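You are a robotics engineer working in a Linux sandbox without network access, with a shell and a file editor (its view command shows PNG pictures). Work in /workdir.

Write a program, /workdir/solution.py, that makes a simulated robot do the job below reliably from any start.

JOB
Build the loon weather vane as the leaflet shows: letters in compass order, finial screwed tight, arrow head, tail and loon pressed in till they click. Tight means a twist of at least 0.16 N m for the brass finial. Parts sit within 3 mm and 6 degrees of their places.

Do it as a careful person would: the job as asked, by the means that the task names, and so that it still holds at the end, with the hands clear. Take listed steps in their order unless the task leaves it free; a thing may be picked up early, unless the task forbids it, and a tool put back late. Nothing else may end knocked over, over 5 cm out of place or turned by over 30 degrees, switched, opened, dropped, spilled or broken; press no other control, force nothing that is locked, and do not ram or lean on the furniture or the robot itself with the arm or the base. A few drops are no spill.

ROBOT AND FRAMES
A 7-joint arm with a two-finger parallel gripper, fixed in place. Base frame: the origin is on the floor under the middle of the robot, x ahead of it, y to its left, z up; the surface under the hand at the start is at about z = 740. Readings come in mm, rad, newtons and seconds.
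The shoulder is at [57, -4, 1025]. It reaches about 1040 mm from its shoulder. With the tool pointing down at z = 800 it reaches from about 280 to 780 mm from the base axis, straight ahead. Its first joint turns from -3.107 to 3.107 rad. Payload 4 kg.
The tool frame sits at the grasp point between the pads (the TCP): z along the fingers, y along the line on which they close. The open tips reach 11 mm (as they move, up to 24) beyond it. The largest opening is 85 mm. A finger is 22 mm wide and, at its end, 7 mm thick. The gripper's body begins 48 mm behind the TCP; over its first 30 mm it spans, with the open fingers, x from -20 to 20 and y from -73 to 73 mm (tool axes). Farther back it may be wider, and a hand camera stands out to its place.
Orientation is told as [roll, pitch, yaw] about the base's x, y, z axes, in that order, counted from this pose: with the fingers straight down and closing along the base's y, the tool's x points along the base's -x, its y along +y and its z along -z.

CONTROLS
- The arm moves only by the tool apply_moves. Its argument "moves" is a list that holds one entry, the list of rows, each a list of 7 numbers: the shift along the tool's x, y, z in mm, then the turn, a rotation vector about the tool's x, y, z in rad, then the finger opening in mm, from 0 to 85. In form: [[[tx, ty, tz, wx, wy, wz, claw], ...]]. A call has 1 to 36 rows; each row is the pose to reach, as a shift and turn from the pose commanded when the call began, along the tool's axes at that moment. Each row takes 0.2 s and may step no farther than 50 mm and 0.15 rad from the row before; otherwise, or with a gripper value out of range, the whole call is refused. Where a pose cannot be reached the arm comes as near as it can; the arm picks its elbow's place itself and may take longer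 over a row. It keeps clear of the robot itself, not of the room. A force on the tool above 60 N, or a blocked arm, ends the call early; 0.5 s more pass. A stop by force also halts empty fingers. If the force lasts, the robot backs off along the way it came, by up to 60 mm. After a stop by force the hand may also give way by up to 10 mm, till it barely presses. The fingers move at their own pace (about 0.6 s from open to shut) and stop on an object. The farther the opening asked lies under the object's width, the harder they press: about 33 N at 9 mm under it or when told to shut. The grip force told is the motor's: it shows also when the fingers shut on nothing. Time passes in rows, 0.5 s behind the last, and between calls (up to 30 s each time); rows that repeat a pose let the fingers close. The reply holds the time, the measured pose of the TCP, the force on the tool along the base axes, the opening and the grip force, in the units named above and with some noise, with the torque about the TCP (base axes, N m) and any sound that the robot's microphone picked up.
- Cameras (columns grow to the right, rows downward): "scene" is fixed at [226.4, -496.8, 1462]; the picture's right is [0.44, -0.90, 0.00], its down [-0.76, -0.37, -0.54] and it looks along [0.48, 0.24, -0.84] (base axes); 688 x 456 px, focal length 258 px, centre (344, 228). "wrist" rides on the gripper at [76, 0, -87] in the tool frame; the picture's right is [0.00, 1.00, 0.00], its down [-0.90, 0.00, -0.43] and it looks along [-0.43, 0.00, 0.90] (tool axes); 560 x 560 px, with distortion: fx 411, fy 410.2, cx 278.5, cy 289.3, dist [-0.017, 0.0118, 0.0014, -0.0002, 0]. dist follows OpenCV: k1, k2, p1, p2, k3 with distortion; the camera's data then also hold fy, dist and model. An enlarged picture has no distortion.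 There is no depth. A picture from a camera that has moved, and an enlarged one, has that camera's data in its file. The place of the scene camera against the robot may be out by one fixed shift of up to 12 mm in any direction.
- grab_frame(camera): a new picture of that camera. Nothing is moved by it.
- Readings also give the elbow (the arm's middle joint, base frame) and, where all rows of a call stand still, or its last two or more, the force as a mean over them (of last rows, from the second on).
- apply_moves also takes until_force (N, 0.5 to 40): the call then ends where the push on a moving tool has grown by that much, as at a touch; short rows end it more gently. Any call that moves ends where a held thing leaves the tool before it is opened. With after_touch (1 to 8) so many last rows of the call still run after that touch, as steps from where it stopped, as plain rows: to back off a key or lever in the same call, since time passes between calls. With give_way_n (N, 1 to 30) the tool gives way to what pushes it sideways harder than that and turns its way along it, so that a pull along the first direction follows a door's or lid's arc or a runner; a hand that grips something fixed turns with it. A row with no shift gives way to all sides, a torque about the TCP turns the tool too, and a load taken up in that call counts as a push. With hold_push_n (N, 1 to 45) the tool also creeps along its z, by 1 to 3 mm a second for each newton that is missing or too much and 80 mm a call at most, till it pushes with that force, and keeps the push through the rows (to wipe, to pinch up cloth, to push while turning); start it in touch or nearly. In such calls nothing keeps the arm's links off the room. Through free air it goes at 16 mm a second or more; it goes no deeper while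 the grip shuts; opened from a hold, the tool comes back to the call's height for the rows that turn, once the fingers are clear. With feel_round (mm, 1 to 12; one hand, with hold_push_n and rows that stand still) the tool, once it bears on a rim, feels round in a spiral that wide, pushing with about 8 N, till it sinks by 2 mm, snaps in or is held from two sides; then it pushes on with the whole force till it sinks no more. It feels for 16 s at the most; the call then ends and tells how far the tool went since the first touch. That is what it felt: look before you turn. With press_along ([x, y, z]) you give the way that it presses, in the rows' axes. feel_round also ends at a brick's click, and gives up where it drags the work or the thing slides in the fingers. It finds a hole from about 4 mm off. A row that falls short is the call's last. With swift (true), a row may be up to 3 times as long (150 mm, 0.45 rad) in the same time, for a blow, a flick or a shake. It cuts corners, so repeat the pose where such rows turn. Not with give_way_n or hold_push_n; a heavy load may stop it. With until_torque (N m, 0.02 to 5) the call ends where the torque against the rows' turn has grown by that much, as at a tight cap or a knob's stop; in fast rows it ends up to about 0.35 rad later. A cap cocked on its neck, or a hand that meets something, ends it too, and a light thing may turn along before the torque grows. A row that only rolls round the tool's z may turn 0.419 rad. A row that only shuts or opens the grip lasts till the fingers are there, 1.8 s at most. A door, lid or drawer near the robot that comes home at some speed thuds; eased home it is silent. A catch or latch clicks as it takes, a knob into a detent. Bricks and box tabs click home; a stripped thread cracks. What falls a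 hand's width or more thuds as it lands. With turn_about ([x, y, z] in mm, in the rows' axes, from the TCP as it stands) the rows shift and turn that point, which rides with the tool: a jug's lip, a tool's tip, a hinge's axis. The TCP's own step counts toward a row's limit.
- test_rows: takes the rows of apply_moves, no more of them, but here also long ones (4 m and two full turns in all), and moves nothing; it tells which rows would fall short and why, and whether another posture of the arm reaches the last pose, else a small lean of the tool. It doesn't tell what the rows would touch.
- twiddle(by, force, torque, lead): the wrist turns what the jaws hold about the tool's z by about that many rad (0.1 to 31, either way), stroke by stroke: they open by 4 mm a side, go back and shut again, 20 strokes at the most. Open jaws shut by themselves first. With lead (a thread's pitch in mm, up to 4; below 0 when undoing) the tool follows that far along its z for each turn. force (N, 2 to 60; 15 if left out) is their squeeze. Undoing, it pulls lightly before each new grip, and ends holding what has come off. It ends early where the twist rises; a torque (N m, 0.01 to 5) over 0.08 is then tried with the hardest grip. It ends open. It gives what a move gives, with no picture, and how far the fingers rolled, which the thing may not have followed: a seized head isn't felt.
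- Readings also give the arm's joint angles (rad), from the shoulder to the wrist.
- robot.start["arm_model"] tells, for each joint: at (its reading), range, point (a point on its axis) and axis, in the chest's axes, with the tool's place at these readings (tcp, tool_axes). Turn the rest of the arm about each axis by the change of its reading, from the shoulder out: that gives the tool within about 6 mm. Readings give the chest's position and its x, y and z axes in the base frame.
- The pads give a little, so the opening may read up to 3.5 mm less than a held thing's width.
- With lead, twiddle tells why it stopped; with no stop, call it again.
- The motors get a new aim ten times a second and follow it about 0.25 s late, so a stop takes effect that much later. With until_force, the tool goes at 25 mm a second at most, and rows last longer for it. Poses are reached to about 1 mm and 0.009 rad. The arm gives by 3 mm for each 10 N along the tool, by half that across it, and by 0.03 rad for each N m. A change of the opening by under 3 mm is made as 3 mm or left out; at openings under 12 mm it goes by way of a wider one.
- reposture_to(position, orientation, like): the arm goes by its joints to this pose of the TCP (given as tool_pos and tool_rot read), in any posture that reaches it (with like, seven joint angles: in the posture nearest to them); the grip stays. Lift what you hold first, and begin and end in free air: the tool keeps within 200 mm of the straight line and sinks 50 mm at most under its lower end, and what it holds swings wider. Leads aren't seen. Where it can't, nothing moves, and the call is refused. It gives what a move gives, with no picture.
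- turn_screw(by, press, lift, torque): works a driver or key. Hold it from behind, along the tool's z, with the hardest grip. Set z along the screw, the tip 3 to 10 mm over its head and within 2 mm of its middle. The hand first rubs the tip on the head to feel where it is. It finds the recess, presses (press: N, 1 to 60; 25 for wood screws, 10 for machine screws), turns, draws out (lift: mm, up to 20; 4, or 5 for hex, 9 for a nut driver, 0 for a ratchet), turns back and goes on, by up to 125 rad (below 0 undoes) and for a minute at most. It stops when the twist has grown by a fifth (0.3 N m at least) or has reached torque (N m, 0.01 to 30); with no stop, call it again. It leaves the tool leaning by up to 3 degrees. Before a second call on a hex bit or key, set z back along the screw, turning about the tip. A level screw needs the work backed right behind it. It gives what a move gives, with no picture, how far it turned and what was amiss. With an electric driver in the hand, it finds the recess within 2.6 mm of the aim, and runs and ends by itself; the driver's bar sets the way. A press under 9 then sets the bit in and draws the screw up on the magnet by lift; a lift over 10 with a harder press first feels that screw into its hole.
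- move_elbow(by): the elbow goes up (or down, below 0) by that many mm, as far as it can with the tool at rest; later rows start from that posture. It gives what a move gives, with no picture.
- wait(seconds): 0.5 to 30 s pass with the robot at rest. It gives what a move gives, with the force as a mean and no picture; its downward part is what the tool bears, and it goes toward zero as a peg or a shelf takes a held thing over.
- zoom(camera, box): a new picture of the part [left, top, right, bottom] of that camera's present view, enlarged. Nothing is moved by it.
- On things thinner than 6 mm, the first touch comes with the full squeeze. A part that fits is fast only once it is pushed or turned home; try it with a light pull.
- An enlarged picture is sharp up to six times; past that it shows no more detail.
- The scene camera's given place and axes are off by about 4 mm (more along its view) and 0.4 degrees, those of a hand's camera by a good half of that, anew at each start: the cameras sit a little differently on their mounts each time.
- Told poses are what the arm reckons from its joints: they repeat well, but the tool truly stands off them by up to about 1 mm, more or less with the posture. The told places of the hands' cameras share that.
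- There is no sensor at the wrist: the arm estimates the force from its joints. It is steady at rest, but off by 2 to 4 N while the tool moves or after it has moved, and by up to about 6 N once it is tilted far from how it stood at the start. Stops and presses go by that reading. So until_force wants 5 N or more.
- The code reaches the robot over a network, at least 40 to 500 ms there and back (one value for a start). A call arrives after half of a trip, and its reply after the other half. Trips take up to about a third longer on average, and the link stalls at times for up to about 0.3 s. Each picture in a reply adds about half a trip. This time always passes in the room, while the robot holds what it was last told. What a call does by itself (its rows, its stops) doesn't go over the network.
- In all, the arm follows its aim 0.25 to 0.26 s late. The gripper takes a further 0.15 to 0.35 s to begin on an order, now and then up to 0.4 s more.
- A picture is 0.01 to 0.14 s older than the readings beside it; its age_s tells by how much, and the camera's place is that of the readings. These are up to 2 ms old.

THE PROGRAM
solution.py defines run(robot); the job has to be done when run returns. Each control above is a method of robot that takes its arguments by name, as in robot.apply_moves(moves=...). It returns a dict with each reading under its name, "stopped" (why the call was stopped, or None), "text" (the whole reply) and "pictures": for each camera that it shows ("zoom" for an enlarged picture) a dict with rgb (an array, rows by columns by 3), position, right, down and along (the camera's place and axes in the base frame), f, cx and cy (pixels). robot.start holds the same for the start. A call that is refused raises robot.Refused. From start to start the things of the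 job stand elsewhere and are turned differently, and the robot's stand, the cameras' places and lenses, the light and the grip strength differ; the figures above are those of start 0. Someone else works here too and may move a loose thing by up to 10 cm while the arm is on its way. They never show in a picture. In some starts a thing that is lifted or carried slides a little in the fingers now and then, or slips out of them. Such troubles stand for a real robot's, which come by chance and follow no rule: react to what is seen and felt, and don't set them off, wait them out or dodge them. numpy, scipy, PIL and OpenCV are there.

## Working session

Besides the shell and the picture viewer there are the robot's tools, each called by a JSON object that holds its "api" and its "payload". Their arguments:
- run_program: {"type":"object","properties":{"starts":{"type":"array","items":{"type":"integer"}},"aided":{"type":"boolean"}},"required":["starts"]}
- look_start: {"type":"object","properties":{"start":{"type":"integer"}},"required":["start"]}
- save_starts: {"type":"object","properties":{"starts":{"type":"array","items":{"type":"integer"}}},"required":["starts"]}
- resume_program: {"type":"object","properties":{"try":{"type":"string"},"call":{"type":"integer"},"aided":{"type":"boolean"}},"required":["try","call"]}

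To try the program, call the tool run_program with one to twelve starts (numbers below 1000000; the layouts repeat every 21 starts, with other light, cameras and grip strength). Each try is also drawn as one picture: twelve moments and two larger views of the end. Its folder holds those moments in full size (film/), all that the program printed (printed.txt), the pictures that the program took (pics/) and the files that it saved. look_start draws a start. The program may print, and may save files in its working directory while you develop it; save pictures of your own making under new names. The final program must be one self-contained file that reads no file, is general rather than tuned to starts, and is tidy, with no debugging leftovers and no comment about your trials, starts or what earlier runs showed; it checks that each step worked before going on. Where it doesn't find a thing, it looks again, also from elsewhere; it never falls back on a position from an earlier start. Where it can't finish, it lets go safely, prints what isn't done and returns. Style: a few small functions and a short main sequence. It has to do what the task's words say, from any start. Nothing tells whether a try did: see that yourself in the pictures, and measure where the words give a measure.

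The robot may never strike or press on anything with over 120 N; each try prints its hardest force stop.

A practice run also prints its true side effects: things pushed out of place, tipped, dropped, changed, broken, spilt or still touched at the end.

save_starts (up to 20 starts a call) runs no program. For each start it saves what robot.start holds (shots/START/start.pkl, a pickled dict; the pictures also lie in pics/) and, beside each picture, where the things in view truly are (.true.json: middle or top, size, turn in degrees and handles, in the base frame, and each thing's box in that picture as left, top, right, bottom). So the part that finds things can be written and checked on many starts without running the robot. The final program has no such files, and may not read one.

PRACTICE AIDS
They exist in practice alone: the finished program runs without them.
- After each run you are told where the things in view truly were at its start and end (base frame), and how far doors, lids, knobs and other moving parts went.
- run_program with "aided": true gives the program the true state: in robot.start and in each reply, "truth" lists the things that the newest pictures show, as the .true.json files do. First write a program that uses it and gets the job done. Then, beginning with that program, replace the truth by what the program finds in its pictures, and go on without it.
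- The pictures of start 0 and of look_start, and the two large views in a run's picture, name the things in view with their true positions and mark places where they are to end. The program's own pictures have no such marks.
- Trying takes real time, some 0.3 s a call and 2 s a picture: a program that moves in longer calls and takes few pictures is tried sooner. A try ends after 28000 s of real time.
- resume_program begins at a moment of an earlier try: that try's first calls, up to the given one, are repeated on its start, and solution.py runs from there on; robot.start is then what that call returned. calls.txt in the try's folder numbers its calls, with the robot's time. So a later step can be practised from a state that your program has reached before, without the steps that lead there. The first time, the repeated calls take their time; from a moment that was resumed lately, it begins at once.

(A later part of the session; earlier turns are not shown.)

```bash
cd /workdir; cat src/i_main.py; cat dev/p2.py dev/build.sh
```

```text
# ---------------------------------------------------------------- building the vane

def facing(cross, direction):
    """The cross's pose with its x along the arm that is nearest to this direction."""
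    return min(turned_alike("cross", cross), key=lambda pose: abs(wrap(yaw_of(pose) - direction)))


def seats_for(things, name, north):
    """The poses that the part may have on the vane; north is the direction of the cross's arm for the N."""
    if name in ORNAMENT_PLACES:
        return [things["shaft"] @ shift(ORNAMENT_PLACES[name], 0, SOCKET_TOP)]
    if name in STACK:
        seat = things["mast"] @ shift(z=STACK[name])
        if name == "shaft":
            return [shift(*seat[:3, 3]) @ turn("z", yaw_of(facing(things["cross"], north - PI / 2)))]
        return turned_alike(name, seat)
    bar = facing(things["cross"], north - "NESW".index(name) * PI / 2)
    return [bar @ shift(CROSS_REACH, 0, SOCKET_TOP) @ turn("z", PI if name in "SW" else 0)]


def depth_of(name):
    """How far above its seat a part can first meet the vane."""
    return MAST_TOP - STACK[name] if name in STACK else {"head": 35, "tail": 31}.get(name, TAB_LENGTH + 4)


def rise_of(name):
    return depth_of(name) + (5 if name == "finial" else 12)


def direct_move(things, name, north):
    grasps = None
    if name == "finial":
        grasps = [Grasp(shift(z=21) @ aimed(0, lean) @ shift(z=17 - tip_at(27)), 27, 50 * lean)
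                  for lean in np.arange(9) * 0.015]
    return choose_move(things, name, seats_for(things, name, north), rise_of(name), grasps)


def choose_north(things):
    """The arm of the cross for the N that makes the letters and the arrow easiest to put on."""
    def trouble(north):
        later = {**things, "cross": things["mast"] @ shift(z=STACK["cross"])}
        later["shaft"] = seats_for(later, "shaft", north)[0]
        moves = [direct_move(later, name, north) for name in STANDS if name in things]
        arrow = Bodies([np.concatenate([apply(seats_for(later, name, north)[0], SHAPES[name].points)
                                        for name in ORNAMENT_PLACES])])
        gap = arrow.distances(apply(things["leaflet"], SHAPES["leaflet"].points), 40.0).min()
        return sum(move.cost if move else 20 for move in moves) + (40 - gap) ** 2 / 100
    return min(yaw_of(things["mast"]) + np.arange(4) * PI / 2, key=trouble)


def fetch(arm, name):
    """Takes the part in a grasp that leads to its seat, setting it down on the way if none does from where it lies."""
    for _ in range(3):
        move = direct_move(arm.things, name, arm.north)
        if move:
            return pick(arm, name, move)
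        move = choose_detour(arm.things, name, lambda things: direct_move(things, name, arm.north))
        pick(arm, name, move)
        set_down(arm, move.seats)
    raise Setback(f"found no grasp for the {name}")


def levelled(things, name):
    """The pose of the cross or the shaft without the tilt and shift that its play allows."""
    return shift(*apply(things["mast"], (0, 0, STACK[name]))) @ turn("z", yaw_of(things[name]))


def measure_swing(arm, most):
    """Finds where the shaft, which turns freely, points now."""
    arm.note("shaft", levelled(arm.things, "shaft"))
    if not measure(arm, "shaft", (0.9, 0.9, 0.5, 0.01, 0.04, most), arm.things["shaft"] @ shift(z=14)):
        raise Setback("the shaft isn't where it was")


def peek_at(arm, host, entry):
    """Pictures of the stud or socket under the held part, from the pose on either side that shows it best."""
    points, hover = apply(arm.things[host], SHAPES[host].points), arm.tool
    points = points[np.argsort(np.linalg.norm(points - entry, axis=1))[:40]]
    obstacles, bodies, screens, views = Obstacles(arm.things, arm.held), arm.bodies(), arm.screens(host), []
    level = turn("z", yaw_of(hover @ turn("z", -PI / 2)) + PI / 2)
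    for side in (-1, 1):
        options = []
        for step in itertools.product((-50, -25, 0, 25), (20 * side, 40 * side), (0, 20)):
            tool = shift(*apply(level, step)) @ hover
            view = arm.expected_view(tool)
            unseen = hidden(view, points, np.concatenate([screens, arm.hand_screens(tool)])) | ~view.shows(points, 30)
            options.append((tool, 5 * unseen.mean() + (abs(step[0]) + step[2] - abs(step[1])) / 150, [tool]))
        peek = obstacles.easiest(options, bodies)[1]
        if peek is not None:
            arm.slide(peek, 25)
            views.append(arm.look(entry - (0, 0, 8), 70, host))
    arm.slide(hover, 25)
    return views


def measure_entry(arm, host, entry):
    """Corrects the pose of the mast, the cross or the shaft from close to where the held part is to enter."""
    views = peek_at(arm, host, entry)
    if host == "mast":
        pose, share = fit(SHAPES[host], arm.things[host], views, (8, 8, 0.9, 0, 0, 0), shift(*entry))
    else:
        pose = levelled(arm.things, host)
        hub = shift(*middle_of(host, pose)) @ turn("z", np.arctan2(*(entry - pose[:3, 3])[1::-1]))
        pose, share = fit(SHAPES[host], pose, views, (3, 0.9, 0.5, 0.015, 0.045, 0.065), hub)
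    if share < CLEAR:
        raise Setback(f"the {host} isn't where it was")
    arm.note(host, pose)


def level_seats(arm):
    """The held part's seats, upright and at the height that they have when nothing tips in its play."""
    host = HOSTS[arm.held]
    height = arm.things["mast"][2, 3] + (STACK[arm.held] if host == "mast" else STACK[host] + SOCKET_TOP)
    return [shift(*seat[:2, 3], height) @ turn("z", yaw_of(seat)) for seat in seats_for(arm.things, arm.held, arm.north)]


def line_up(arm):
    """Brings the held part over its entry and measures both; gives its seat."""
    name, host = arm.held, HOSTS[arm.held]
    hover_over(arm, level_seats(arm), rise_of(name), 20)
    if host == "shaft":
        measure_swing(arm, 0.45)
    seat = hover_over(arm, level_seats(arm), rise_of(name))
    measure_entry(arm, host, apply(seat, (0, 0, depth_of(name) if host == "mast" else 0)))
    measure_held(arm)
    return min(level_seats(arm), key=lambda pose: angle_between(pose, seat))


def press_home(arm):
    """Presses harder and harder until the tab snaps in; tells whether it did or, failing a sound, resists a pull."""
    for force in (12, 18, 25, 32):
        if "snap" in arm.sounds:
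            break
        arm.slide(shift(z=-force / 2 - 8) @ arm.tool, 1.5, until_force=force)
        arm.slide(shift(z=1) @ arm.tool)
    return "snap" in arm.sounds or not arm.slide(shift(z=20) @ arm.tool, 1.5, until_force=8)


def screw_tight(arm):
    """Turns the finial down until it resists the twist; tells whether it did."""
    tight = False
    for _ in range(6):
        if not tight:
            arm.command("twiddle", by=25, force=25, torque=0.24, lead=1.0)
            tight = "twist" in str(arm.reading["stopped"])
    if not tight:
        arm.grip(0)
    return tight


def insert(arm):
    """Seats the held part; where it lands on a rim it is drawn back and aimed anew. Gives the seat."""
    name = arm.held
    for nudge in (0, 0, 2, -2, 4, -4):
        seat = line_up(arm)
        hover, arm.sounds = arm.tool, ""
        aside = nudge * unit(np.cross(hover[:3, 1], UP))
        if bring_down(arm, shift(*aside) @ seat, depth_of(name), 8) < (9 if name == "finial" else 4):
            if screw_tight(arm) if name == "finial" else name not in ORNAMENT_PLACES or press_home(arm):
                return seat
        arm.slide(shift(z=hover[2, 3] - arm.tool[2, 3]) @ arm.tool, 5, until_force=20)
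    raise Setback(f"the {name} doesn't go home")


def seen_at(arm, name, seat):
    """Tells whether the part shows at this seat, from here or from one of two other sides."""
    spread = (2, 2, 3) if name in STACK else (4, 4, 7)
    for look in range(3):
        arm.things[name] = seat
        if look:
            arm.travel(side_view(arm, name, elsewhere=True))
        seen = measure(arm, name, (*spread, 0.015, 0.015, 0 if name in ROUND else 0.1))
        if seen and abs(arm.things[name][2, 3] - seat[2, 3]) < spread[2] + 1:
            arm.things[name] = arm.things[name] if name in STACK else seat
            return True
    del arm.things[name]
    arm.fallen.add(name)
    return False


def put_on(arm, name):
    if name not in arm.things:
        raise Setback(f"can't find the {name}")
    if arm.held != name:
        fetch(arm, name)
    seat = insert(arm)
    release(arm)
    arm.things[name] = seat if name in STACK else seats_for(arm.things, name, arm.north)[0]
    if name not in ORNAMENT_PLACES and not seen_at(arm, name, arm.things[name]):
        raise Setback(f"the {name} isn't on its seat")
    arm.built.append(name)


def point_arrow_east(arm, tolerance):
    """Looks where the arrow points and swings it back by its bar if that is too far from east."""
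    grasps = [Grasp(shift(-80, 0, 11) @ aimed(heading, lean) @ shift(z=6 - tip_at(8)), 8, abs(lean))
              for heading in FACES for lean in np.arange(-3, 7) * 0.13]
    for _ in range(4):
        arm.travel(lookout(arm.things["mast"][:3, 3]))
        measure_swing(arm, PI)
        pose = levelled(arm.things, "shaft")
        swing = wrap(yaw_of(seats_for(arm.things, "shaft", arm.north)[0]) - yaw_of(pose))
        if abs(swing) < tolerance:
            return
        arc = [pose @ turn("z", angle) for angle in np.linspace(0, np.clip(swing, -1.2, 1.2), 13)]
        move = choose_move(arm.things, "shaft", arc[-1:], 0, grasps)
        if move is None:
            break
        reach_for(arm, "shaft", move.grasp)
        on_shaft = inverse(levelled(arm.things, "shaft")) @ arm.tool
        arm.follow([step @ on_shaft for step in arc[1:]], until_force=10)
        arm.note("shaft", arm.tool @ inverse(on_shaft))
        release(arm)
    print("The arrow does not point east.")


def check_vane(arm):
    """Looks the finished vane over; a letter or an ornament that has come off counts as loose again."""
    point_arrow_east(arm, 0.06)
    for name in STANDS:
        if not seen_at(arm, name, arm.things[name]):
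            arm.built.remove(name)
            raise Setback(f"the {name} has come off")


def get_ready(arm):
    arm.calibrate()
    views = [View(p["rgb"], camera_of(p), p["f"], (p["cx"], p["cy"])) for p in arm.robot.start["pictures"].values()]
    arm.things["table"] = find_table(views)


def take_stock(arm, attempt):
    """Finds out how far the vane has got and where everything else is, looking from other places each time."""
    arm.rise()
    name = next((name for name in ORDER if name not in arm.built), None)
    if name in arm.fallen and name not in (*arm.things, "finial", *ORNAMENT_PLACES):
        if seen_at(arm, name, seats_for(arm.things, name, arm.north)[0]):
            return arm.built.append(name)
    for look in range(3):
        survey(arm, (0, 60, -60, 30, -30)[(attempt + look) % 5])
        missing = [name for name in ("mast", "leaflet", *ORDER) if name not in arm.things]
        arm.fallen.update(missing if look else ())
        if not missing:
            break
    if "mast" in missing or "leaflet" in missing:
        raise Setback(f"can't find the {missing[0]}")
    if "cross" not in arm.built:
        arm.north = choose_north(arm.things)
    if "shaft" in arm.built:
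        point_arrow_east(arm, PI if arm.held else 0.3)


def stand_clear(arm):
    """Lays aside what is still in the fingers and raises the hand."""
    for step in (lay_aside, Arm.rise)[not arm.held:]:
        try:
            step(arm)
        except (Setback, arm.robot.Refused) as setback:
            print("Setback:", setback)


def run(robot):
    arm, setbacks, stuck_with = Arm(robot), [], None
    get_ready(arm)
    while len(setbacks) < 14 and setbacks[-3:].count(setbacks[-1:] and setbacks[-1]) < 3:
        try:
            take_stock(arm, len(setbacks))
            for name in ORDER:
                if name not in arm.built:
                    put_on(arm, name)
            check_vane(arm)
            break
        except (Setback, robot.Refused) as setback:
            print("Setback:", setback)
            setbacks.append(str(setback))
            if arm.held and arm.held == stuck_with:
                stand_clear(arm)
            stuck_with = arm.held
    stand_clear(arm)
    missing = [name for name in ORDER if name not in arm.built]
    print("Not done: " + ", ".join(missing) if missing else "The weather vane is built.")
# ideal-robot planner test
from sv import truth_of,STARTS,survey_of
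exec(open("lib.py").read())
import sys
PLACES=pickle.load(open('places.pkl','rb'))
def world(st):
    T=dict(truth_of(st))
    if st in STARTS: T.update(survey_of(st)[1])
    tb,lf=PLACES[st]; table=shift(tb[0],tb[1],740)@turn('z',tb[2]); y=apply(inverse(table),(lf[0],lf[1],740))[1]
    th={'table':table,'leaflet':table@shift(220,np.clip(y,-80,80))@turn('z',-PI/2)}
    for n,k in TN.items():
        if k not in T: continue
        t=T[k]; r=rests(n,False)[0]; R=turn('z',np.radians(t['yaw']+(90 if n=='finial' else 0)))@r
        th[n]=shift(*t['centre'][:2],740)@shift(*-middle_of(n,R)[:2])@R
        if n in STANDS: th[f'{STANDS[n]}:{n}']=th[n]
    return th
class Ideal(Arm):
    def __init__(s,st):
        class R: start=load(f'../shots/{st}/start.pkl')
        Arm.__init__(s,R); s.t=0; s.reading=dict(s.reading); s.low=99
    def put(s,T):
        s.reading['tool_pos']=T[:3,3]; s.reading['tool_rot']=Rotation.from_matrix((T@turn('y',PI))[:3,:3]).as_euler('xyz')
        if s.held: s.things[s.held]=T@s.in_hand
    def follow(s,tools,**o):
        tools=[st for a,b in zip([s.tool]+tools,tools) for st in between(a,b,48,.145)]
        w=min(leeway(t) for t in tools) if tools else 1
        if w<-0.02 and s.t: OUT.append(f'<leeway {w:.2f} {s.held}>')
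        s.t+=.2*len(tools)+1.3
        if tools: s.put(tools[-1])
        return True
    def raise_elbow(s): pass
    def rise(s): s.put(raised(s.tool,1160))
    def grip(s,o): s.reading['grip_width']=min(o,85) if o else GW[0]
    def command(s,*a,**k): s.reading['stopped']='twist'; s.sounds+='snap'; return True
    def look(s,*a): return None
GW=[0]; OUT=[]
def measure(*a,**k): return True
def measure_held(arm): return True
def fit(shape,pose,views,*a,**k):
    if len(views)<2: OUT.append(f'<{len(views)} peeks>')
    return pose,1
def take_hold(arm,name,grasp): arm.held,arm.in_hand=name,inverse(grasp.tool); arm.things[name]=arm.tool@arm.in_hand
def press_home(arm): return True
_bd=bring_down
def bring_down(arm,seat,depth,force): _bd(arm,seat,depth,force); arm.put(seat@inverse(arm.in_hand)); return 0
_rf=reach_for
def reach_for(arm,name,g): GW[0]=g.width; _rf(arm,name,g)
_pick=pick
def pick(arm,n,m):
    OUT.append(f'{n[:5]} {m.cost:.1f}/{np.degrees(np.arcsin(m.grasp.tool[2,0])):.0f}'+('e' if n in STANDS and m.grasp.width>12 else '')); _pick(arm,n,m)
if __name__=='__main__':
  for st in map(int,sys.argv[1:]):
    arm=Ideal(st); arm.things=world(st); t0=time.process_time(); OUT.clear(); arm.rise(); arm.north=choose_north(arm.things)
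    for n in ORDER:
        try: put_on(arm,n)
        except Setback as e:
            OUT.append(f'**{e}**'); arm.held=None; arm.things[n]=seats_for(arm.things,n,arm.north)[0]; arm.built.append(n); arm.rise()
    try: check_vane(arm)
    except Setback as e: OUT.append(f'**{e}**')
    print(st,' '.join(OUT),f'| {arm.t:.0f}s cpu {time.process_time()-t0:.0f}s',flush=True)
#!/bin/bash
# build.sh [extra dev files...]
cd /workdir
{ cat src/[a-z]_*.py; for f in "$@"; do echo; cat dev/$f.py; done; } > solution.py
python -m py_compile solution.py && wc -l solution.py
```

```bash
cd /workdir; cat src/g_find.py; cat dev/debug.py
```

```text
# ---------------------------------------------------------------- finding things

def table_colours(view):
    """Where the picture shows the table's light wood and where the blue strips on its ends."""
    hue, saturation, value = cv2.split(cv2.cvtColor(cv2.blur(view.rgb, (3, 3)) / np.float32(255), cv2.COLOR_RGB2HSV))
    wood = (hue > 28) & (hue < 60) & (saturation > 0.18)
    wood &= value > 0.55 * np.percentile(value * wood, 98)
    return np.dstack([wood, (hue > 190) & (hue < 235) & (saturation > 0.18)]).astype(np.float32)


def find_table(views):
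    """The pose of the table's top: x points away from the robot, y to the end that stands at the wall."""
    cell, half = 10, np.array(TABLE_SIZE) / 2
    x, y = np.abs(grid_on(np.eye(4), *(half // cell * cell + 50), cell)[..., :2]).transpose(2, 0, 1)
    top = (x < half[0]) & (y < half[1])
    strips = top & (y > half[1] - 44)
    pattern = np.dstack([np.where(top & ~strips, 1, -2), np.where(strips, 5, -1)]).astype(np.float32)
    ground = grid_on(shift(z=TABLE_TOP), 1500, 1500, cell)
    seen = sum(view.shows(ground)[..., None] * (sample(table_colours(view), view.project(ground)) - np.float32([0.3, 0.1]))
               for view in views)
    trials = []
    for yaw in np.radians(np.arange(-60, 61, 1.0)):
        grid = grid_on(turn("z", yaw) @ shift(700, 0, TABLE_TOP), 700, 1200, cell)
        scores = cv2.matchTemplate(sample(seen, (grid[..., 1::-1] + 1500) / cell), pattern, cv2.TM_CCORR)
        middle = np.unravel_index(scores.argmax(), scores.shape) + np.array(x.shape) // 2
        trials.append((scores.max(), shift(*grid[tuple(middle)]) @ turn("z", yaw)))
    return max(trials, key=lambda trial: trial[0])[1]


def ramp(values, zero, one):
    return np.clip((values - zero) / (one - zero), 0, 1)


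def cover(groups, size):
    """A mask of the convex hulls of these groups of pixels."""
    mask = np.zeros(size, np.uint8)
    for group in filter(len, groups):
        corners = np.clip(group.reshape(-1, 2) * 16, -1e7, 1e7).astype(np.int32)
        cv2.fillConvexPoly(mask, cv2.convexHull(corners), 1, shift=4)
    return mask


class Overview:
    """The table's part of a view, sorted into materials by how its colours differ from the wood's."""

    def __init__(self, view, table):
        self.view, self.size = view, view.rgb.shape[:2]
        self.open, between_strips = self.area(table, 20), self.area(table, 70)
        self.blank(view.screens)
        tone = np.log(cv2.GaussianBlur(view.rgb.astype(np.float32), (0, 0), 1) + 8)
        tone = np.dstack([tone[..., 0] - tone[..., 1], tone[..., 2] - tone[..., 1], tone[..., 1]])
        wood, strips = cv2.split(table_colours(view))
        self.wood = np.mean(wood * self.open)
        red, blue, light = cv2.split(tone - (np.median(tone[wood * self.open > 0], axis=0) if self.wood else 0))
        grey = ramp(blue, 0.08, 0.18) * ramp(red, 0.12, 0.04)
        grey *= np.maximum(between_strips, 1 - cv2.dilate(strips, np.ones((7, 7))))
        redness = ramp(red + 0.55 * blue, -0.03, 0.05)
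        self.glare = ramp(light, 0.08, 0.16) * ramp(blue, 0.0, 0.06)
        self.materials = {"iron": grey * ramp(light, -0.2, -0.4), "white": grey * ramp(light, -0.45, -0.25),
                          "copper": ramp(red, 0.14, 0.28) * redness, "brass": ramp(blue, -0.2, -0.4) * (1 - redness)}

    def area(self, table, end_margin):
        spots = grid_on(table, TABLE_SIZE[0] / 2, TABLE_SIZE[1] / 2 - end_margin, 4)
        return cover([self.view.project(spots[self.view.shows(spots, -30)])], self.size).astype(np.float32)

    def blank(self, triangles):
        self.open[cv2.dilate(cover(self.view.project(triangles), self.size), np.ones((9, 9))) > 0] = 0

    def seen(self, material, points):
        """For each point, how much it looks like the material and whether it is in sight."""
        pixels = self.view.project(points)
        sight = sample(self.open * (1 - self.glare * (material != "white")), pixels) * self.view.shows(points, 0)
        return np.dstack([sample(self.materials[material], pixels) * sight, sight]).astype(np.float32)


MATERIALS = {"iron": ("mast", "cross", "shaft", "loon"), "copper": ("large ball", "small ball", "tail", "head"),
             "brass": ("finial", "sleeve", *"NESW"), "white": ("leaflet", "ring")}
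MATERIAL_OF = {name: material for material, names in MATERIALS.items() for name in names}


class Silhouette:
    """The pieces of a part that have its material, lying on the table in one of the ways it can."""

    def __init__(self, name, rest):
        pieces = SHAPES[name].pieces[:2 if name == "mast" else None]
        if name == "ring":
            pieces = [np.roll(pieces[0], k, axis=1)[:, :5] for k in range(0, 32, 4)]
        pieces = [apply(rest, piece).reshape(-1, 3) for piece in pieces]
        corners = np.concatenate(pieces)
        self.middle = (corners.min(0) + corners.max(0)) / 2
        self.pieces, self.rest = [piece - self.middle for piece in pieces], shift(*-self.middle) @ rest
        self.radius = np.linalg.norm(corners - self.middle, axis=1).max()
        self.material, self.cell = MATERIAL_OF[name], max(1.4, self.radius / 42)
        self.half = int(1.25 * self.radius / self.cell) + 4
        period = 2 * PI / (TURNS.get(name, 1) if upright(rest) else 1)
        self.yaws = np.arange(0, period - 0.01, 0.27 if self.radius < 50 else 0.15)
        if name in ("shaft", "leaflet"):
            self.yaws = np.arange(0, period, 0.08) if name == "shaft" else np.arange(-5, 6) * 0.06

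    def mask(self, eye, yaw):
        """The shadow that it casts on the level of its middle when lit from eye, which is told from there."""
        pieces = [apply(turn("z", yaw), piece) for piece in self.pieces]
        flat = [eye + (piece - eye) * eye[2] / np.maximum(eye[2] - piece[:, 2:], 20) for piece in pieces]
        side = 2 * self.half + 1
        mask = cover([3 * (piece[:, 1::-1] / self.cell + self.half) + 1 for piece in flat], (3 * side, 3 * side))
        return cv2.resize(mask.astype(np.float32), (side, side), interpolation=cv2.INTER_AREA)

    def spots(self, overviews, table):
        """The places where most of its material shows."""
        grid = grid_on(table @ shift(z=self.middle[2]), *np.array(TABLE_SIZE) / 2, 4)
        seen = sum(overview.seen(self.material, grid) for overview in overviews)
        likeness = seen[..., 0] / np.maximum(seen[..., 1], 1)
        blur = 0.1 * self.cell * np.sqrt(self.mask(np.array([0, 300, 600]), 0).sum())
        amount = cv2.GaussianBlur(likeness, (0, 0), blur) - cv2.GaussianBlur(likeness, (0, 0), 2.2 * blur)
        peaks = (amount == cv2.dilate(amount, np.ones((9, 9)))) & (amount > 0.005)
        return grid[peaks][np.argsort(-amount[peaks])[:16]]

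    def match(self, overviews, spot):
        """Its overlap with its material in the pictures where that is largest near spot, and that pose."""
        steps = int(0.7 * self.radius / self.cell)
        grid = grid_on(shift(*spot), *[(self.half + steps) * self.cell] * 2, self.cell)
        sights = {}
        for overview in overviews:
            if overview.view.shows(grid[::8, ::8]).any():
                eye = tuple(overview.view.eye - spot)
                sights[eye] = sights.get(eye, 0) + overview.seen(self.material, grid)
        size = [fft.next_fast_len(len(grid), True)] * 2
        sights = {eye: fft.rfft2(seen.transpose(2, 0, 1), size) for eye, seen in sights.items()}
        best = 0.0, shift(*spot) @ self.rest
        for yaw in self.yaws if sights else ():
            common, total = 0, 0
            for eye, (likeness, sight) in sights.items():
                mask = self.mask(np.array(eye), yaw)
                inside, halo = fft.rfft2(np.stack([mask, cv2.dilate(mask, np.ones((7, 7))) - mask]), size).conj()
                common, total = common + likeness * inside, total + sight * inside + likeness * halo
            common, total = fft.irfft2(np.stack([common, total]), size)[:, :2 * steps + 1, :2 * steps + 1]
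            overlap = common / (total + 0.25 * mask.sum())
            if overlap.max() > best[0]:
                offset = (np.array(np.unravel_index(overlap.argmax(), overlap.shape)) - steps) * self.cell
                best = overlap.max(), shift(*spot) @ shift(*offset) @ turn("z", yaw) @ self.rest
        return best


def matches(overviews, table, name, rests):
    """The likely poses of a part, each with a score from its colour and its edges."""
    shape, rough, found = SHAPES[name], [], []
    for rest in rests:
        silhouette = Silhouette(name, rest)
        rough += [silhouette.match(overviews, spot) for spot in silhouette.spots(overviews, table)]
    rough.sort(key=lambda match: -match[0])
    for overlap, pose in [match for match in rough[:8] if match[0] > max(0.15, 0.6 * rough[0][0])]:
        views = [overview.view for overview in overviews if overview.view.shows(apply(pose, shape.points), 10).any()]
        for yaw in (0,) if name in (*TURNS, "leaflet") and upright(pose) else (0, PI):
            turned = nudged(pose, shift(*apply(pose, shape.middle)), (0, 0, 0, 0, 0, yaw))
            reach = 30 if name == "leaflet" else 7
            turned, share = fit(shape, turned, views, (reach, reach, 0, 0, 0, 0.13 if shape.radius < 100 else 0.06), tries=1)
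            found.append((overlap * share, name, turned))
    return found


def lying(name, tilt):
    """The part tilted like this and resting on the table."""
    return shift(z=-apply(tilt, SHAPES[name].corners)[:, 2].min()) @ tilt


def on_edges(name):
    """The ways in which a flat part can stand on a long side of its outline."""
    hull = ConvexHull(SHAPES[name].corners[:, ::2].round(1))
    return [lying(name, turn("y", np.arctan2(x, -z))) for (x, z, _), ends in zip(hull.equations, hull.points[hull.simplices])
            if np.linalg.norm(ends[1] - ends[0]) > 28]


def rests(name, fallen):
    """The ways in which a thing is laid out, and those in which it may lie after a fall."""
    on_side = [lying(name, turn("x", way * PI / 2)) for way in (1, -1)]
    if name in STANDS:
        sag = shift(z=0.4) @ turn("y", 0.045) if name == "head" else np.eye(4)
        return [shift(z=-SHAPES[STANDS[name]].corners[:, 2].min()) @ sag] + (on_side + on_edges(name)) * fallen
    if name == "finial":
        return on_side[:1] + [np.eye(4)] * fallen
    return [np.eye(4)] + on_side[:{"ring": 0, "cross": 0, "shaft": 2}.get(name, 1)] * fallen


def best_of(found, least):
    """The best poses such that no two things share a name or a place."""
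    poses = {}
    for score, name, pose in sorted(found, key=lambda match: -match[0]):
        apart = all(np.linalg.norm(middle_of(name, pose) - middle_of(*other)) > 24 for other in poses.items())
        if score > least and apart and name not in poses:
            poses[name] = pose
    return poses


def lookout(point):
    """A pose high up from which the hand's camera looks out at this point of the table."""
    reach = np.linalg.norm((point - SHOULDER)[:2])
    radius = np.clip(reach - 200, 380, 520)
    lean = CAMERA_TILT + np.arctan2(reach - radius + 15, 560)
    return shift(*SHOULDER[:2], TABLE_TOP + 450) @ turn("z", azimuth(point)) @ shift(radius) @ aimed(0, lean)


def scan_table(arm, offset):
    """Enlarged pictures of the whole table from four lookouts along it."""
    table, views = arm.things["table"], []
    places = [apply(table, (offset - 110, y + offset, 0)) for y in (-450, -150, 150, 450)]
    for place in places if apply(inverse(table), arm.tool[:3, 3])[1] < 0 else places[::-1]:
        arm.travel(lookout(place))
        whole = arm.expected_view(arm.tool)
        pixels = whole.project(grid_on(table, *np.array(TABLE_SIZE) / 2 + 40, 20))
        for corner in itertools.product(range(3), repeat=2):
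            tile = len(whole.rgb) / 3 * np.r_[corner, np.add(corner, 1)]
            if np.all((pixels > tile[:2]) & (pixels < tile[2:]), axis=-1).sum() > 20:
                views.append(arm.zoom(tile))
                views[-1].screens = arm.hand_screens(arm.tool)
    return views


def side_view(arm, name, elsewhere=False):
    """The easiest pose from which the camera has a clear, slanting view of a part."""
    pose, options = arm.things[name], []
    middle, points, screens = middle_of(name, pose), apply(pose, SHAPES[name].points[::7]), arm.screens(name)
    joints = joints_for(arm.tool)
    for heading, slant in itertools.product(np.arange(18) * PI / 9, (-0.95, -0.75, 0.6, 0.8)):
        tool = aimed(heading, CAMERA_TILT + slant)
        tool = shift(*middle - apply(tool @ arm.mount, (0, 0, 280))) @ tool
        view = arm.expected_view(tool)
        if leeway(tool) > 0 and np.linalg.norm(view.eye - arm.expected_view(arm.tool).eye) > 120 * elsewhere:
            blocked = hidden(view, points, np.concatenate([screens, arm.hand_screens(tool)])).mean()
            sight = unit(view.eye - middle) @ pose[:3, :3]
            facing = np.hypot(*sight[:2]) if name in TURNS else abs(sight[1])
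            options.append((tool, 4 * (blocked + 1 - facing) + 0.15 * np.abs(joints_for(tool) - joints).max(), [tool]))
    tool = Obstacles(arm.things, arm.held).easiest(options, arm.bodies())[1]
    if tool is None:
        raise Setback(f"found no view of the {name}")
    return tool


def look_closer(arm, names):
    """Tells from the side which of these parts is which and which way round, since from above that hardly shows."""
    found = []
    for place in sorted(names, key=lambda name: azimuth(arm.things[name][:3, 3])):
        pose, middle = arm.things[place], middle_of(place, arm.things[place])
        arm.travel(side_view(arm, place))
        view = arm.look(middle, 2 * SHAPES[place].radius + 25, place)
        for name, yaw in itertools.product(names, (0, PI)):
            turned = nudged(pose, shift(*middle), (0, 0, 0, 0, 0, yaw))
            frame = shift(*middle) @ turn("z", yaw_of(turned))
            turned, share = fit(SHAPES[name], turned, [view], (8, 8, 0, 0, 0, 0.13), frame, 2)
            found.append((share, name, turned))
    poses = best_of(found, 0.4)
    if "W" in poses and poses["W"][:3, 0] @ arm.things["table"][:3, 1] > 0:
        poses["W"] = poses["W"] @ turn("z", PI)
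    arm.lay_out(names, poses)


def find_parts(overviews, table, wanted, least):
    """Finds things, given with the ways they may rest; each find is blanked out, which uncovers the less plain ones."""
    poses, new = {}, True
    while new:
        found = [match for name in wanted if name not in poses for match in matches(overviews, table, name, wanted[name])]
        new = best_of(found, max([least] + [0.45 * match[0] for match in found]))
        for name, overview in itertools.product(new, overviews):
            overview.blank(apply(new[name], SHAPES[name].triangles))
        poses.update(new)
    return poses


def survey(arm, offset):
    """Finds the table, the leaflet, the mast and all loose parts anew."""
    views = scan_table(arm, offset)
    table = arm.things["table"] = find_table(views)
    overviews = [overview for overview in (Overview(view, table) for view in views) if overview.wood > 0.03]
    furniture = {"leaflet": [turn("z", yaw_of(table) - PI / 2)], "mast": [np.eye(4)]}
    for name, pose in find_parts(overviews, table, furniture, 0.04).items():
        known = arm.things.get(name, np.eye(4))
        pose = min(turned_alike(name, pose), key=lambda pose: angle_between(pose, known))
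        if np.linalg.norm(pose[:3, 3] - known[:3, 3]) > 5 or angle_between(pose, known) > 0.06:
            arm.note(name, pose)
    for name, overview in itertools.product(arm.built, overviews):
        overview.blank(apply(arm.things[name], SHAPES[name].triangles))
    loose = [name for name in ORDER if name not in arm.built and name != arm.held]
    poses = find_parts(overviews, table, {name: rests(name, name in arm.fallen) for name in loose}, 0.15)
    arm.lay_out(loose, poses)
    look_closer(arm, [name for name in "NESW" if name in poses and upright(poses[name])])
    for name in ("shaft", "finial", *ORNAMENT_PLACES):
        if name in poses and (name != "finial") == upright(poses[name]):
            look_closer(arm, [name])
# ---- development only
import pickle as _pk, time as _tm
np.set_printoptions(precision=2,suppress=True,linewidth=190)
TN={'mast':'weather vane mast','large ball':'large copper ball','cross':'compass cross','N':'north letter','E':'east letter','S':'south letter','W':'west letter','small ball':'small copper ball','sleeve':'long brass sleeve','shaft':'arrow shaft','ring':'white bearing ring','finial':'brass finial','tail':'arrow tail','loon':'loon figure','head':'arrow head','leaflet':'leaflet'}
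_print=print
def log(*a):
    with open('log.txt','a') as f: _print(*a,file=f)
NT={b:a for a,b in TN.items()}; ARM=[None]; LAST={}; HELD={}; TRUTH={}; _N=[0]; SAVE_VIEWS=True
def true_pose(n):
    t=TRUTH[TN[n]]; R=turn('z',np.radians(t['yaw']))
    if t['tilt']>60: R=R@(turn('y',PI/2) if n=='finial' else turn('x',PI/2))
    elif n=='head': R=R@turn('y',np.radians(t['tilt']))
    return shift(*t['centre'])@R@shift(*-SHAPES[n].middle)
def _name(shape): return next((n for n,s in SHAPES.items() if s.middle is shape.middle),'other')
_fit=fit; QUIET=[False]
def fit(shape,pose,views,spread,frame=None,tries=5):
    P,q=_fit(shape,pose,views,spread,frame,tries)
    if QUIET[0] or not views: return P,q
    n=_name(shape); _N[0]+=1; F=shift(*apply(pose,shape.middle)) if frame is None else frame
    d=untwist(inverse(F)@P@inverse(pose)@F); t=TRUTH.get(TN.get(n))
    log(f'  fit{_N[0]:03d} {n} q={q:.2f} d={d[:3]} w={np.degrees(d[3:])} at={apply(P,shape.middle)} yaw={np.degrees(yaw_of(P)):.1f}', f"true={t['centre']} {t['yaw']} {t['tilt']}" if t else '')
    if SAVE_VIEWS:
        ims=[]
        for v in views[:2]:
            im=np.ascontiguousarray((255*(v.rgb/255.)**(1/1.3)).astype(np.uint8)); p,_=outline(shape,P,v,500)
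            for u in v.project(apply(P,p)): cv2.circle(im,tuple(np.round(u*8).astype(int)),5,(0,255,0),-1,cv2.LINE_AA,3)
            ims.append(im)
        tag=f"f{_N[0]:03d}_{n.replace(' ','')}"
        cv2.imwrite(tag+'.jpg',np.concatenate(ims,1)[...,::-1])
        _pk.dump(dict(name=n,edges=shape.edges if isinstance(shape,Tracing) else None,pose=pose,result=P,spread=spread,frame=frame,truth=t,views=[(cv2.imencode('.png',v.rgb)[1],v.camera,v.focal,v.centre,v.screens.astype(np.float32),v.focus,v.depth) for v in views]),open(tag+'.pkl','wb'))
    return P,q
_matches=matches
def matches(overviews,table,name,rests):
    QUIET[0]=True; r=_matches(overviews,table,name,rests); QUIET[0]=False
    log('  match',name,[(round(float(m[0]),2),middle_of(name,m[2]).round().tolist(),round(np.degrees(yaw_of(m[2])))) for m in sorted(r,key=lambda m:-m[0])[:3]])
    return r
class Spy:
    def __init__(s,robot):
        s._r=robot; s.start=robot.start; s.Refused=robot.Refused; s._n=globals().get('FIRST',0); s._note(robot.start)
    def _note(s,r):
        out=[]
        for t in r.get('truth') or []:
            TRUTH[t['name']]=t; n=NT.get(t['name'],t['name']); c=np.array(t['centre']); a=ARM[0]
            if a is not None and a.held==n and 'tool_pos' in r:
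                T=shift(*r['tool_pos']); T[:3,:3]=Rotation.from_euler('xyz',r['tool_rot']).as_matrix(); T=T@turn('y',PI)
                l=apply(inverse(T),c); old=HELD.get(n)
                if old is None or np.abs(l-old).max()>1.8: HELD[n]=l; out.append(f"   * in hand {n} {l} tilt={t['tilt']} yaw={t['yaw']} belief={apply(a.in_hand,SHAPES[n].middle)}")
                LAST.pop(n,None)
            else:
                HELD.pop(n,None); old=LAST.get(n)
                if old is None: LAST[n]=t
                elif np.abs(c-old['centre']).max()>1.5 or (abs(wrap(t['yaw']-old['yaw'],360))>1.5 and n not in ROUND) or abs(t['tilt']-old['tilt'])>1.5:
                    LAST[n]=t; out.append(f"   * moved {n} {old['centre']} {old['yaw']} {old['tilt']} -> {t['centre']} {t['yaw']} {t['tilt']}")
        return out
    def __getattr__(s,k):
        f=getattr(s._r,k)
        def call(**kw):
            r=f(**kw); out=s._note(r); s._n+=1
            if 'tool_pos' in r:
                rows=kw.get('moves',[[]])[0]; opts={a:b for a,b in kw.items() if a not in('moves','like','position','orientation')}
                head=r['text'].split('clock')[0].strip()[:260].replace('\n',' ')
                extra={a:b for a,b in r.items() if a not in ('stopped','text','clock','tool_pos','tool_rot','contact_force','ft_torque','grip_width','grasp_force','joint angles','elbow','truth','pictures','chest position','chest axes','mean force') and not a.startswith('joints allow')}
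                log(f"#{s._n} t={r['clock']:.0f} {k[:7]} n={len(rows)} {opts or ''} p={np.array(r['tool_pos'])} F={np.array(r['contact_force'])} T={np.array(r['ft_torque'])} g={r['grip_width']}/{r['grasp_force']} q={np.array(r['joint angles'])}",r['stopped'] or '',head,extra or '')
            for o in out: log(o)
            return r
        return call
_pick=pick
def pick(arm,name,m):
    g=m.grasp.tool; log(f'PICK {name} cost={m.cost:.2f} at={g[:3,3]} w={m.grasp.width} lean={np.degrees(np.arcsin(g[2,0])):.0f} q={joints_for(m.pose@g)}')
    return _pick(arm,name,m)
_refit=refit_held
def refit_held(arm,shape,view,least,margin):
    old=arm.in_hand; r=_refit(arm,shape,view,least,margin)
    if arm.in_hand is not old:
        d=untwist(shift(z=-12)@arm.in_hand@inverse(old)@shift(z=12)); log(f'  SLID d={d[:3]} w={np.degrees(d[3:])} belief={apply(arm.in_hand,SHAPES[arm.held].middle)}')
    if not r: log('  NOT SEEN')
    return r
_bring_down=bring_down
def bring_down(*a):
    g=_bring_down(*a); log(f'  GAP {g:.1f}'); return g
def print(*a): _print(*a); log('!!!',*a)
KEYS=('things','built','held','in_hand','mount','opening','north','fallen')
_put_on=put_on
def put_on(arm,name):
    _pk.dump({**{k:getattr(arm,k) for k in KEYS},'lens':{**arm.lens,'rgb':None}},open(f'state_{arm.robot._n}_{name.replace(" ","")}.pkl','wb'))
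    log('=====',name,f'cpu={_tm.process_time():.0f}'); _put_on(arm,name)
_survey=survey
def survey(arm,offset):
    _pk.dump({**{k:getattr(arm,k) for k in KEYS},'lens':{**arm.lens,'rgb':None}},open(f'state_{arm.robot._n}_survey.pkl','wb'))
    log('===== survey',offset); _survey(arm,offset); log({n:middle_of(n,p).round(1).tolist() for n,p in arm.things.items() if n in SHAPES})
_init=Arm.__init__
def _new_init(arm,robot):
    ARM[0]=None
    if 'STATE' in globals():
        import base64
        S=_pk.loads(base64.b64decode(STATE)); S['lens']['rgb']=np.zeros((560,560,3),np.uint8)
        arm.robot=Spy(robot); arm.sounds=''; arm.fallen=set(); arm.__dict__.update(S); arm.tracing=SHAPES.get(arm.held); arm.command('wait',seconds=0.5)
    else: _init(arm,Spy(robot))
    ARM[0]=arm
Arm.__init__=_new_init
if 'STATE' in globals():
    def get_ready(arm): pass
    _take_stock=take_stock
    def take_stock(arm,attempt):
        if attempt or globals().get('RESURVEY'): _take_stock(arm,attempt)
```

```bash
cd /workdir; dev/build.sh debug; df -h . | tail -1; du -sh runs; ls runs | tail -3
```

```text
1715 solution.py
/dev/vda        252G  4.0G   78G   5% /
2.5G	runs
019_start2
020_start2
021_start2
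```

{"api": "run_program", "payload": {"starts": [0,1,9,10], "aided": true}}

```text
start 0: the program ran to its end; ended at 1505 s after 834 calls; force stops 0; side effects: none; picture: runs/022_start0/film.png
truly, at the start (base frame, mm): weather vane mast middle [612.0, -186.0, 858.0], turned -98.0 degrees; large copper ball middle [378.0, -157.0, 765.0], turned 32.0 degrees; compass cross middle [588.0, 171.0, 750.0], turned 76.0 degrees; north letter middle [397.0, 62.0, 780.0], turned -87.0 degrees; east letter middle [390.0, 202.0, 780.0], turned -87.0 degrees; south letter middle [401.0, -8.0, 780.0], turned -87.0 degrees; west letter middle [394.0, 132.0, 781.0], turned -87.0 degrees; small copper ball middle [391.0, -573.0, 758.0], turned 127.0 degrees; long brass sleeve middle [349.0, -644.0, 761.0], turned -143.0 degrees; arrow shaft middle [671.0, -542.0, 754.0], turned 123.0 degrees; white bearing ring middle [456.0, -236.0, 744.0], turned -138.0 degrees; brass finial middle [321.0, 89.0, 754.0], turned 122.0 degrees; arrow head middle [472.0, -619.0, 777.0], turned -97.0 degrees; loon figure middle [485.0, -507.0, 804.0], turned -97.0 degrees; arrow tail middle [499.0, -394.0, 776.0], turned -97.0 degrees; letter holder middle [395.0, 97.0, 752.0], turned -87.0 degrees
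truly, at the end (base frame, mm): weather vane mast middle [612.0, -186.0, 858.0], turned -98.0 degrees; large copper ball middle [613.0, -187.0, 805.0], turned -141.0 degrees; compass cross middle [612.0, -186.0, 841.0], turned 82.0 degrees; south letter middle [710.0, -200.0, 866.0], turned 172.0 degrees; west letter middle [599.0, -284.0, 867.0], turned 82.0 degrees; small copper ball middle [391.0, -573.0, 758.0], turned 127.0 degrees; arrow shaft middle [671.0, -542.0, 754.0], turned 123.0 degrees; white bearing ring middle [456.0, -236.0, 744.0], turned -138.0 degrees; arrow head middle [472.0, -619.0, 777.0], turned -97.0 degrees; loon figure middle [485.0, -507.0, 804.0], turned -97.0 degrees; arrow tail middle [499.0, -394.0, 776.0], turned -97.0 degrees; ornament holder middle [486.0, -502.0, 763.0], turned -97.0 degrees
Setback: the cross isn't where it was
Setback: the N lies where no grasp leads on
Setback: can't find the N
Setback: can't find the N
Setback: can't find the N
Not done: N, small ball, sleeve, shaft, ring, finial, head, tail, loon

start 1: the program ran to its end; ended at 1320 s after 678 calls; force stops 0; side effects: none; picture: runs/022_start1/film.png
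truly, at the start (base frame, mm): weather vane mast middle [600.0, 229.0, 858.0], turned -78.0 degrees; large copper ball middle [752.0, 313.0, 765.0], turned 86.0 degrees; compass cross middle [680.0, 522.0, 750.0], turned -23.0 degrees; north letter middle [456.0, 409.0, 780.0], turned -93.0 degrees; east letter middle [463.0, 549.0, 780.0], turned -93.0 degrees; south letter middle [452.0, 339.0, 780.0], turned -93.0 degrees; west letter middle [459.0, 479.0, 781.0], turned -93.0 degrees; small copper ball middle [446.0, 131.0, 758.0], turned 43.0 degrees; long brass sleeve middle [490.0, 76.0, 761.0], turned -117.0 degrees; arrow shaft middle [739.0, -110.0, 754.0], turned -59.0 degrees; white bearing ring middle [453.0, -81.0, 744.0], turned 87.0 degrees; brass finial middle [494.0, 625.0, 754.0], turned -69.0 degrees; arrow head middle [600.0, -174.0, 777.0], turned -87.0 degrees; loon figure middle [593.0, -62.0, 804.0], turned -87.0 degrees; arrow tail middle [586.0, 52.0, 776.0], turned -87.0 degrees; letter holder middle [457.0, 444.0, 752.0], turned -93.0 degrees
truly, at the end (base frame, mm): weather vane mast middle [600.0, 229.0, 858.0], turned -78.0 degrees; large copper ball middle [601.0, 230.0, 805.0], turned -59.0 degrees; compass cross middle [600.0, 229.0, 841.0], turned 12.0 degrees; north letter middle [696.0, 249.0, 866.0], turned 11.0 degrees; east letter middle [620.0, 133.0, 866.0], turned -78.0 degrees; south letter middle [504.0, 210.0, 866.0], turned 12.0 degrees; west letter middle [581.0, 326.0, 867.0], turned -78.0 degrees; small copper ball middle [601.0, 230.0, 869.0], turned 28.0 degrees; long brass sleeve middle [601.0, 229.0, 907.0], turned 77.0 degrees; arrow shaft middle [600.0, 229.0, 942.0], turned -79.0 degrees; brass finial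 middle [600.0, 229.0, 989.0], turned -126.0 degrees; arrow head middle [631.0, 75.0, 933.0], turned -78.0 degrees; loon figure middle [593.0, -62.0, 804.0], turned -87.0 degrees; arrow tail middle [586.0, 52.0, 776.0], turned -87.0 degrees; ornament holder middle [593.0, -56.0, 763.0], turned -87.0 degrees
Setback: the finial slipped out of the fingers
Setback: missed the tail
Setback: missed the tail
Setback: missed the tail
Not done: tail, loon

start 9: the program ran to its end; ended at 1184 s after 517 calls; force stops 0; side effects: none; picture: runs/022_start9/film.png
truly, at the start (base frame, mm): weather vane mast middle [643.0, -234.0, 858.0], turned 39.0 degrees; large copper ball middle [528.0, -381.0, 765.0], turned 123.0 degrees; compass cross middle [894.0, -84.0, 750.0], turned 140.0 degrees; north letter middle [608.0, -7.0, 780.0], turned -135.0 degrees; east letter middle [707.0, 92.0, 780.0], turned -135.0 degrees; south letter middle [559.0, -56.0, 780.0], turned -135.0 degrees; west letter middle [658.0, 43.0, 781.0], turned -135.0 degrees; small copper ball middle [497.0, -187.0, 758.0], turned -136.0 degrees; long brass sleeve middle [451.0, -506.0, 761.0], turned -31.0 degrees; arrow shaft middle [329.0, -522.0, 754.0], turned 36.0 degrees; white bearing ring middle [424.0, -169.0, 744.0], turned 20.0 degrees; brass finial middle [619.0, 86.0, 754.0], turned -107.0 degrees; arrow head middle [279.0, -438.0, 777.0], turned -138.0 degrees; loon figure middle [361.0, -363.0, 804.0], turned -138.0 degrees; arrow tail middle [446.0, -286.0, 776.0], turned -138.0 degrees; letter holder middle [633.0, 18.0, 752.0], turned -135.0 degrees
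truly, at the end (base frame, mm): weather vane mast middle [643.0, -234.0, 858.0], turned 39.0 degrees; large copper ball middle [643.0, -234.0, 805.0], turned -90.0 degrees; compass cross middle [643.0, -233.0, 841.0], turned -142.0 degrees; north letter middle [703.0, -310.0, 866.0], turned -52.0 degrees; east letter middle [566.0, -294.0, 866.0], turned -142.0 degrees; south letter middle [582.0, -156.0, 866.0], turned -52.0 degrees; west letter middle [719.0, -173.0, 867.0], turned -142.0 degrees; small copper ball middle [643.0, -234.0, 869.0], turned -143.0 degrees; long brass sleeve middle [643.0, -234.0, 907.0], turned -14.0 degrees; arrow shaft middle [643.0, -234.0, 941.0], turned -144.0 degrees; white bearing ring middle [643.0, -234.0, 960.0], turned 89.0 degrees; brass finial middle [643.0, -234.0, 989.0], turned -111.0 degrees; arrow head middle [515.0, -327.0, 939.0], turned -144.0 degrees; loon figure middle [582.0, -278.0, 966.0], turned -145.0 degrees; arrow tail middle [775.0, -138.0, 938.0], turned -144.0 degrees
The weather vane is built.

start 10: the program ran to its end; ended at 2006 s after 1280 calls; force stops 0; side effects: none; picture: runs/022_start10/film.png
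truly, at the start (base frame, mm): weather vane mast middle [668.0, -127.0, 858.0], turned 63.0 degrees; large copper ball middle [515.0, 10.0, 765.0], turned 102.0 degrees; compass cross middle [868.0, 32.0, 750.0], turned 141.0 degrees; north letter middle [714.0, 170.0, 780.0], turned -135.0 degrees; east letter middle [813.0, 269.0, 780.0], turned -135.0 degrees; south letter middle [665.0, 120.0, 780.0], turned -135.0 degrees; west letter middle [764.0, 220.0, 781.0], turned -135.0 degrees; small copper ball middle [447.0, -198.0, 758.0], turned -3.0 degrees; long brass sleeve middle [460.0, -91.0, 761.0], turned 9.0 degrees; arrow shaft middle [499.0, -461.0, 754.0], turned 41.0 degrees; white bearing ring middle [321.0, -245.0, 744.0], turned 28.0 degrees; brass finial middle [703.0, 250.0, 754.0], turned 161.0 degrees; arrow head middle [352.0, -384.0, 777.0], turned -135.0 degrees; loon figure middle [431.0, -305.0, 804.0], turned -135.0 degrees; arrow tail middle [512.0, -224.0, 776.0], turned -135.0 degrees; ornament holder middle [435.0, -300.0, 763.0], turned -135.0 degrees
truly, at the end (base frame, mm): weather vane mast middle [668.0, -127.0, 858.0], turned 63.0 degrees; compass cross middle [668.0, -126.0, 841.0], turned -117.0 degrees; east letter middle [581.0, -82.0, 866.0], turned 153.0 degrees; south letter middle [713.0, -39.0, 866.0], turned -117.0 degrees; small copper ball middle [562.0, -181.0, 758.0], turned 51.0 degrees; long brass sleeve middle [460.0, -91.0, 761.0], turned 9.0 degrees; arrow shaft middle [499.0, -461.0, 754.0], turned 41.0 degrees; white bearing ring middle [321.0, -245.0, 744.0], turned 28.0 degrees; brass finial middle [703.0, 250.0, 754.0], turned 161.0 degrees; arrow head middle [352.0, -384.0, 777.0], turned -135.0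 degrees; loon figure middle [431.0, -305.0, 804.0], turned -135.0 degrees; arrow tail middle [515.0, -228.0, 776.0], turned -145.0 degrees; ornament holder middle [435.0, -300.0, 763.0], turned -135.0 degrees; leaflet middle [795.0, -421.0, 873.0], turned -137.0 degrees
Setback: the small ball isn't where it was
Setback: the small ball slipped out of the fingers
Setback: the small ball lies where no grasp leads on
Setback: the arm stopped on its way
Setback: the arm stopped on its way
Setback: the small ball lies where no grasp leads on
Setback: the small ball lies where no grasp leads on
Setback: the arm stopped on its way
Setback: the arm stopped on its way
Setback: the arm stopped on its way
Not done: small ball, sleeve, shaft, ring, finial, head, tail, loon
```

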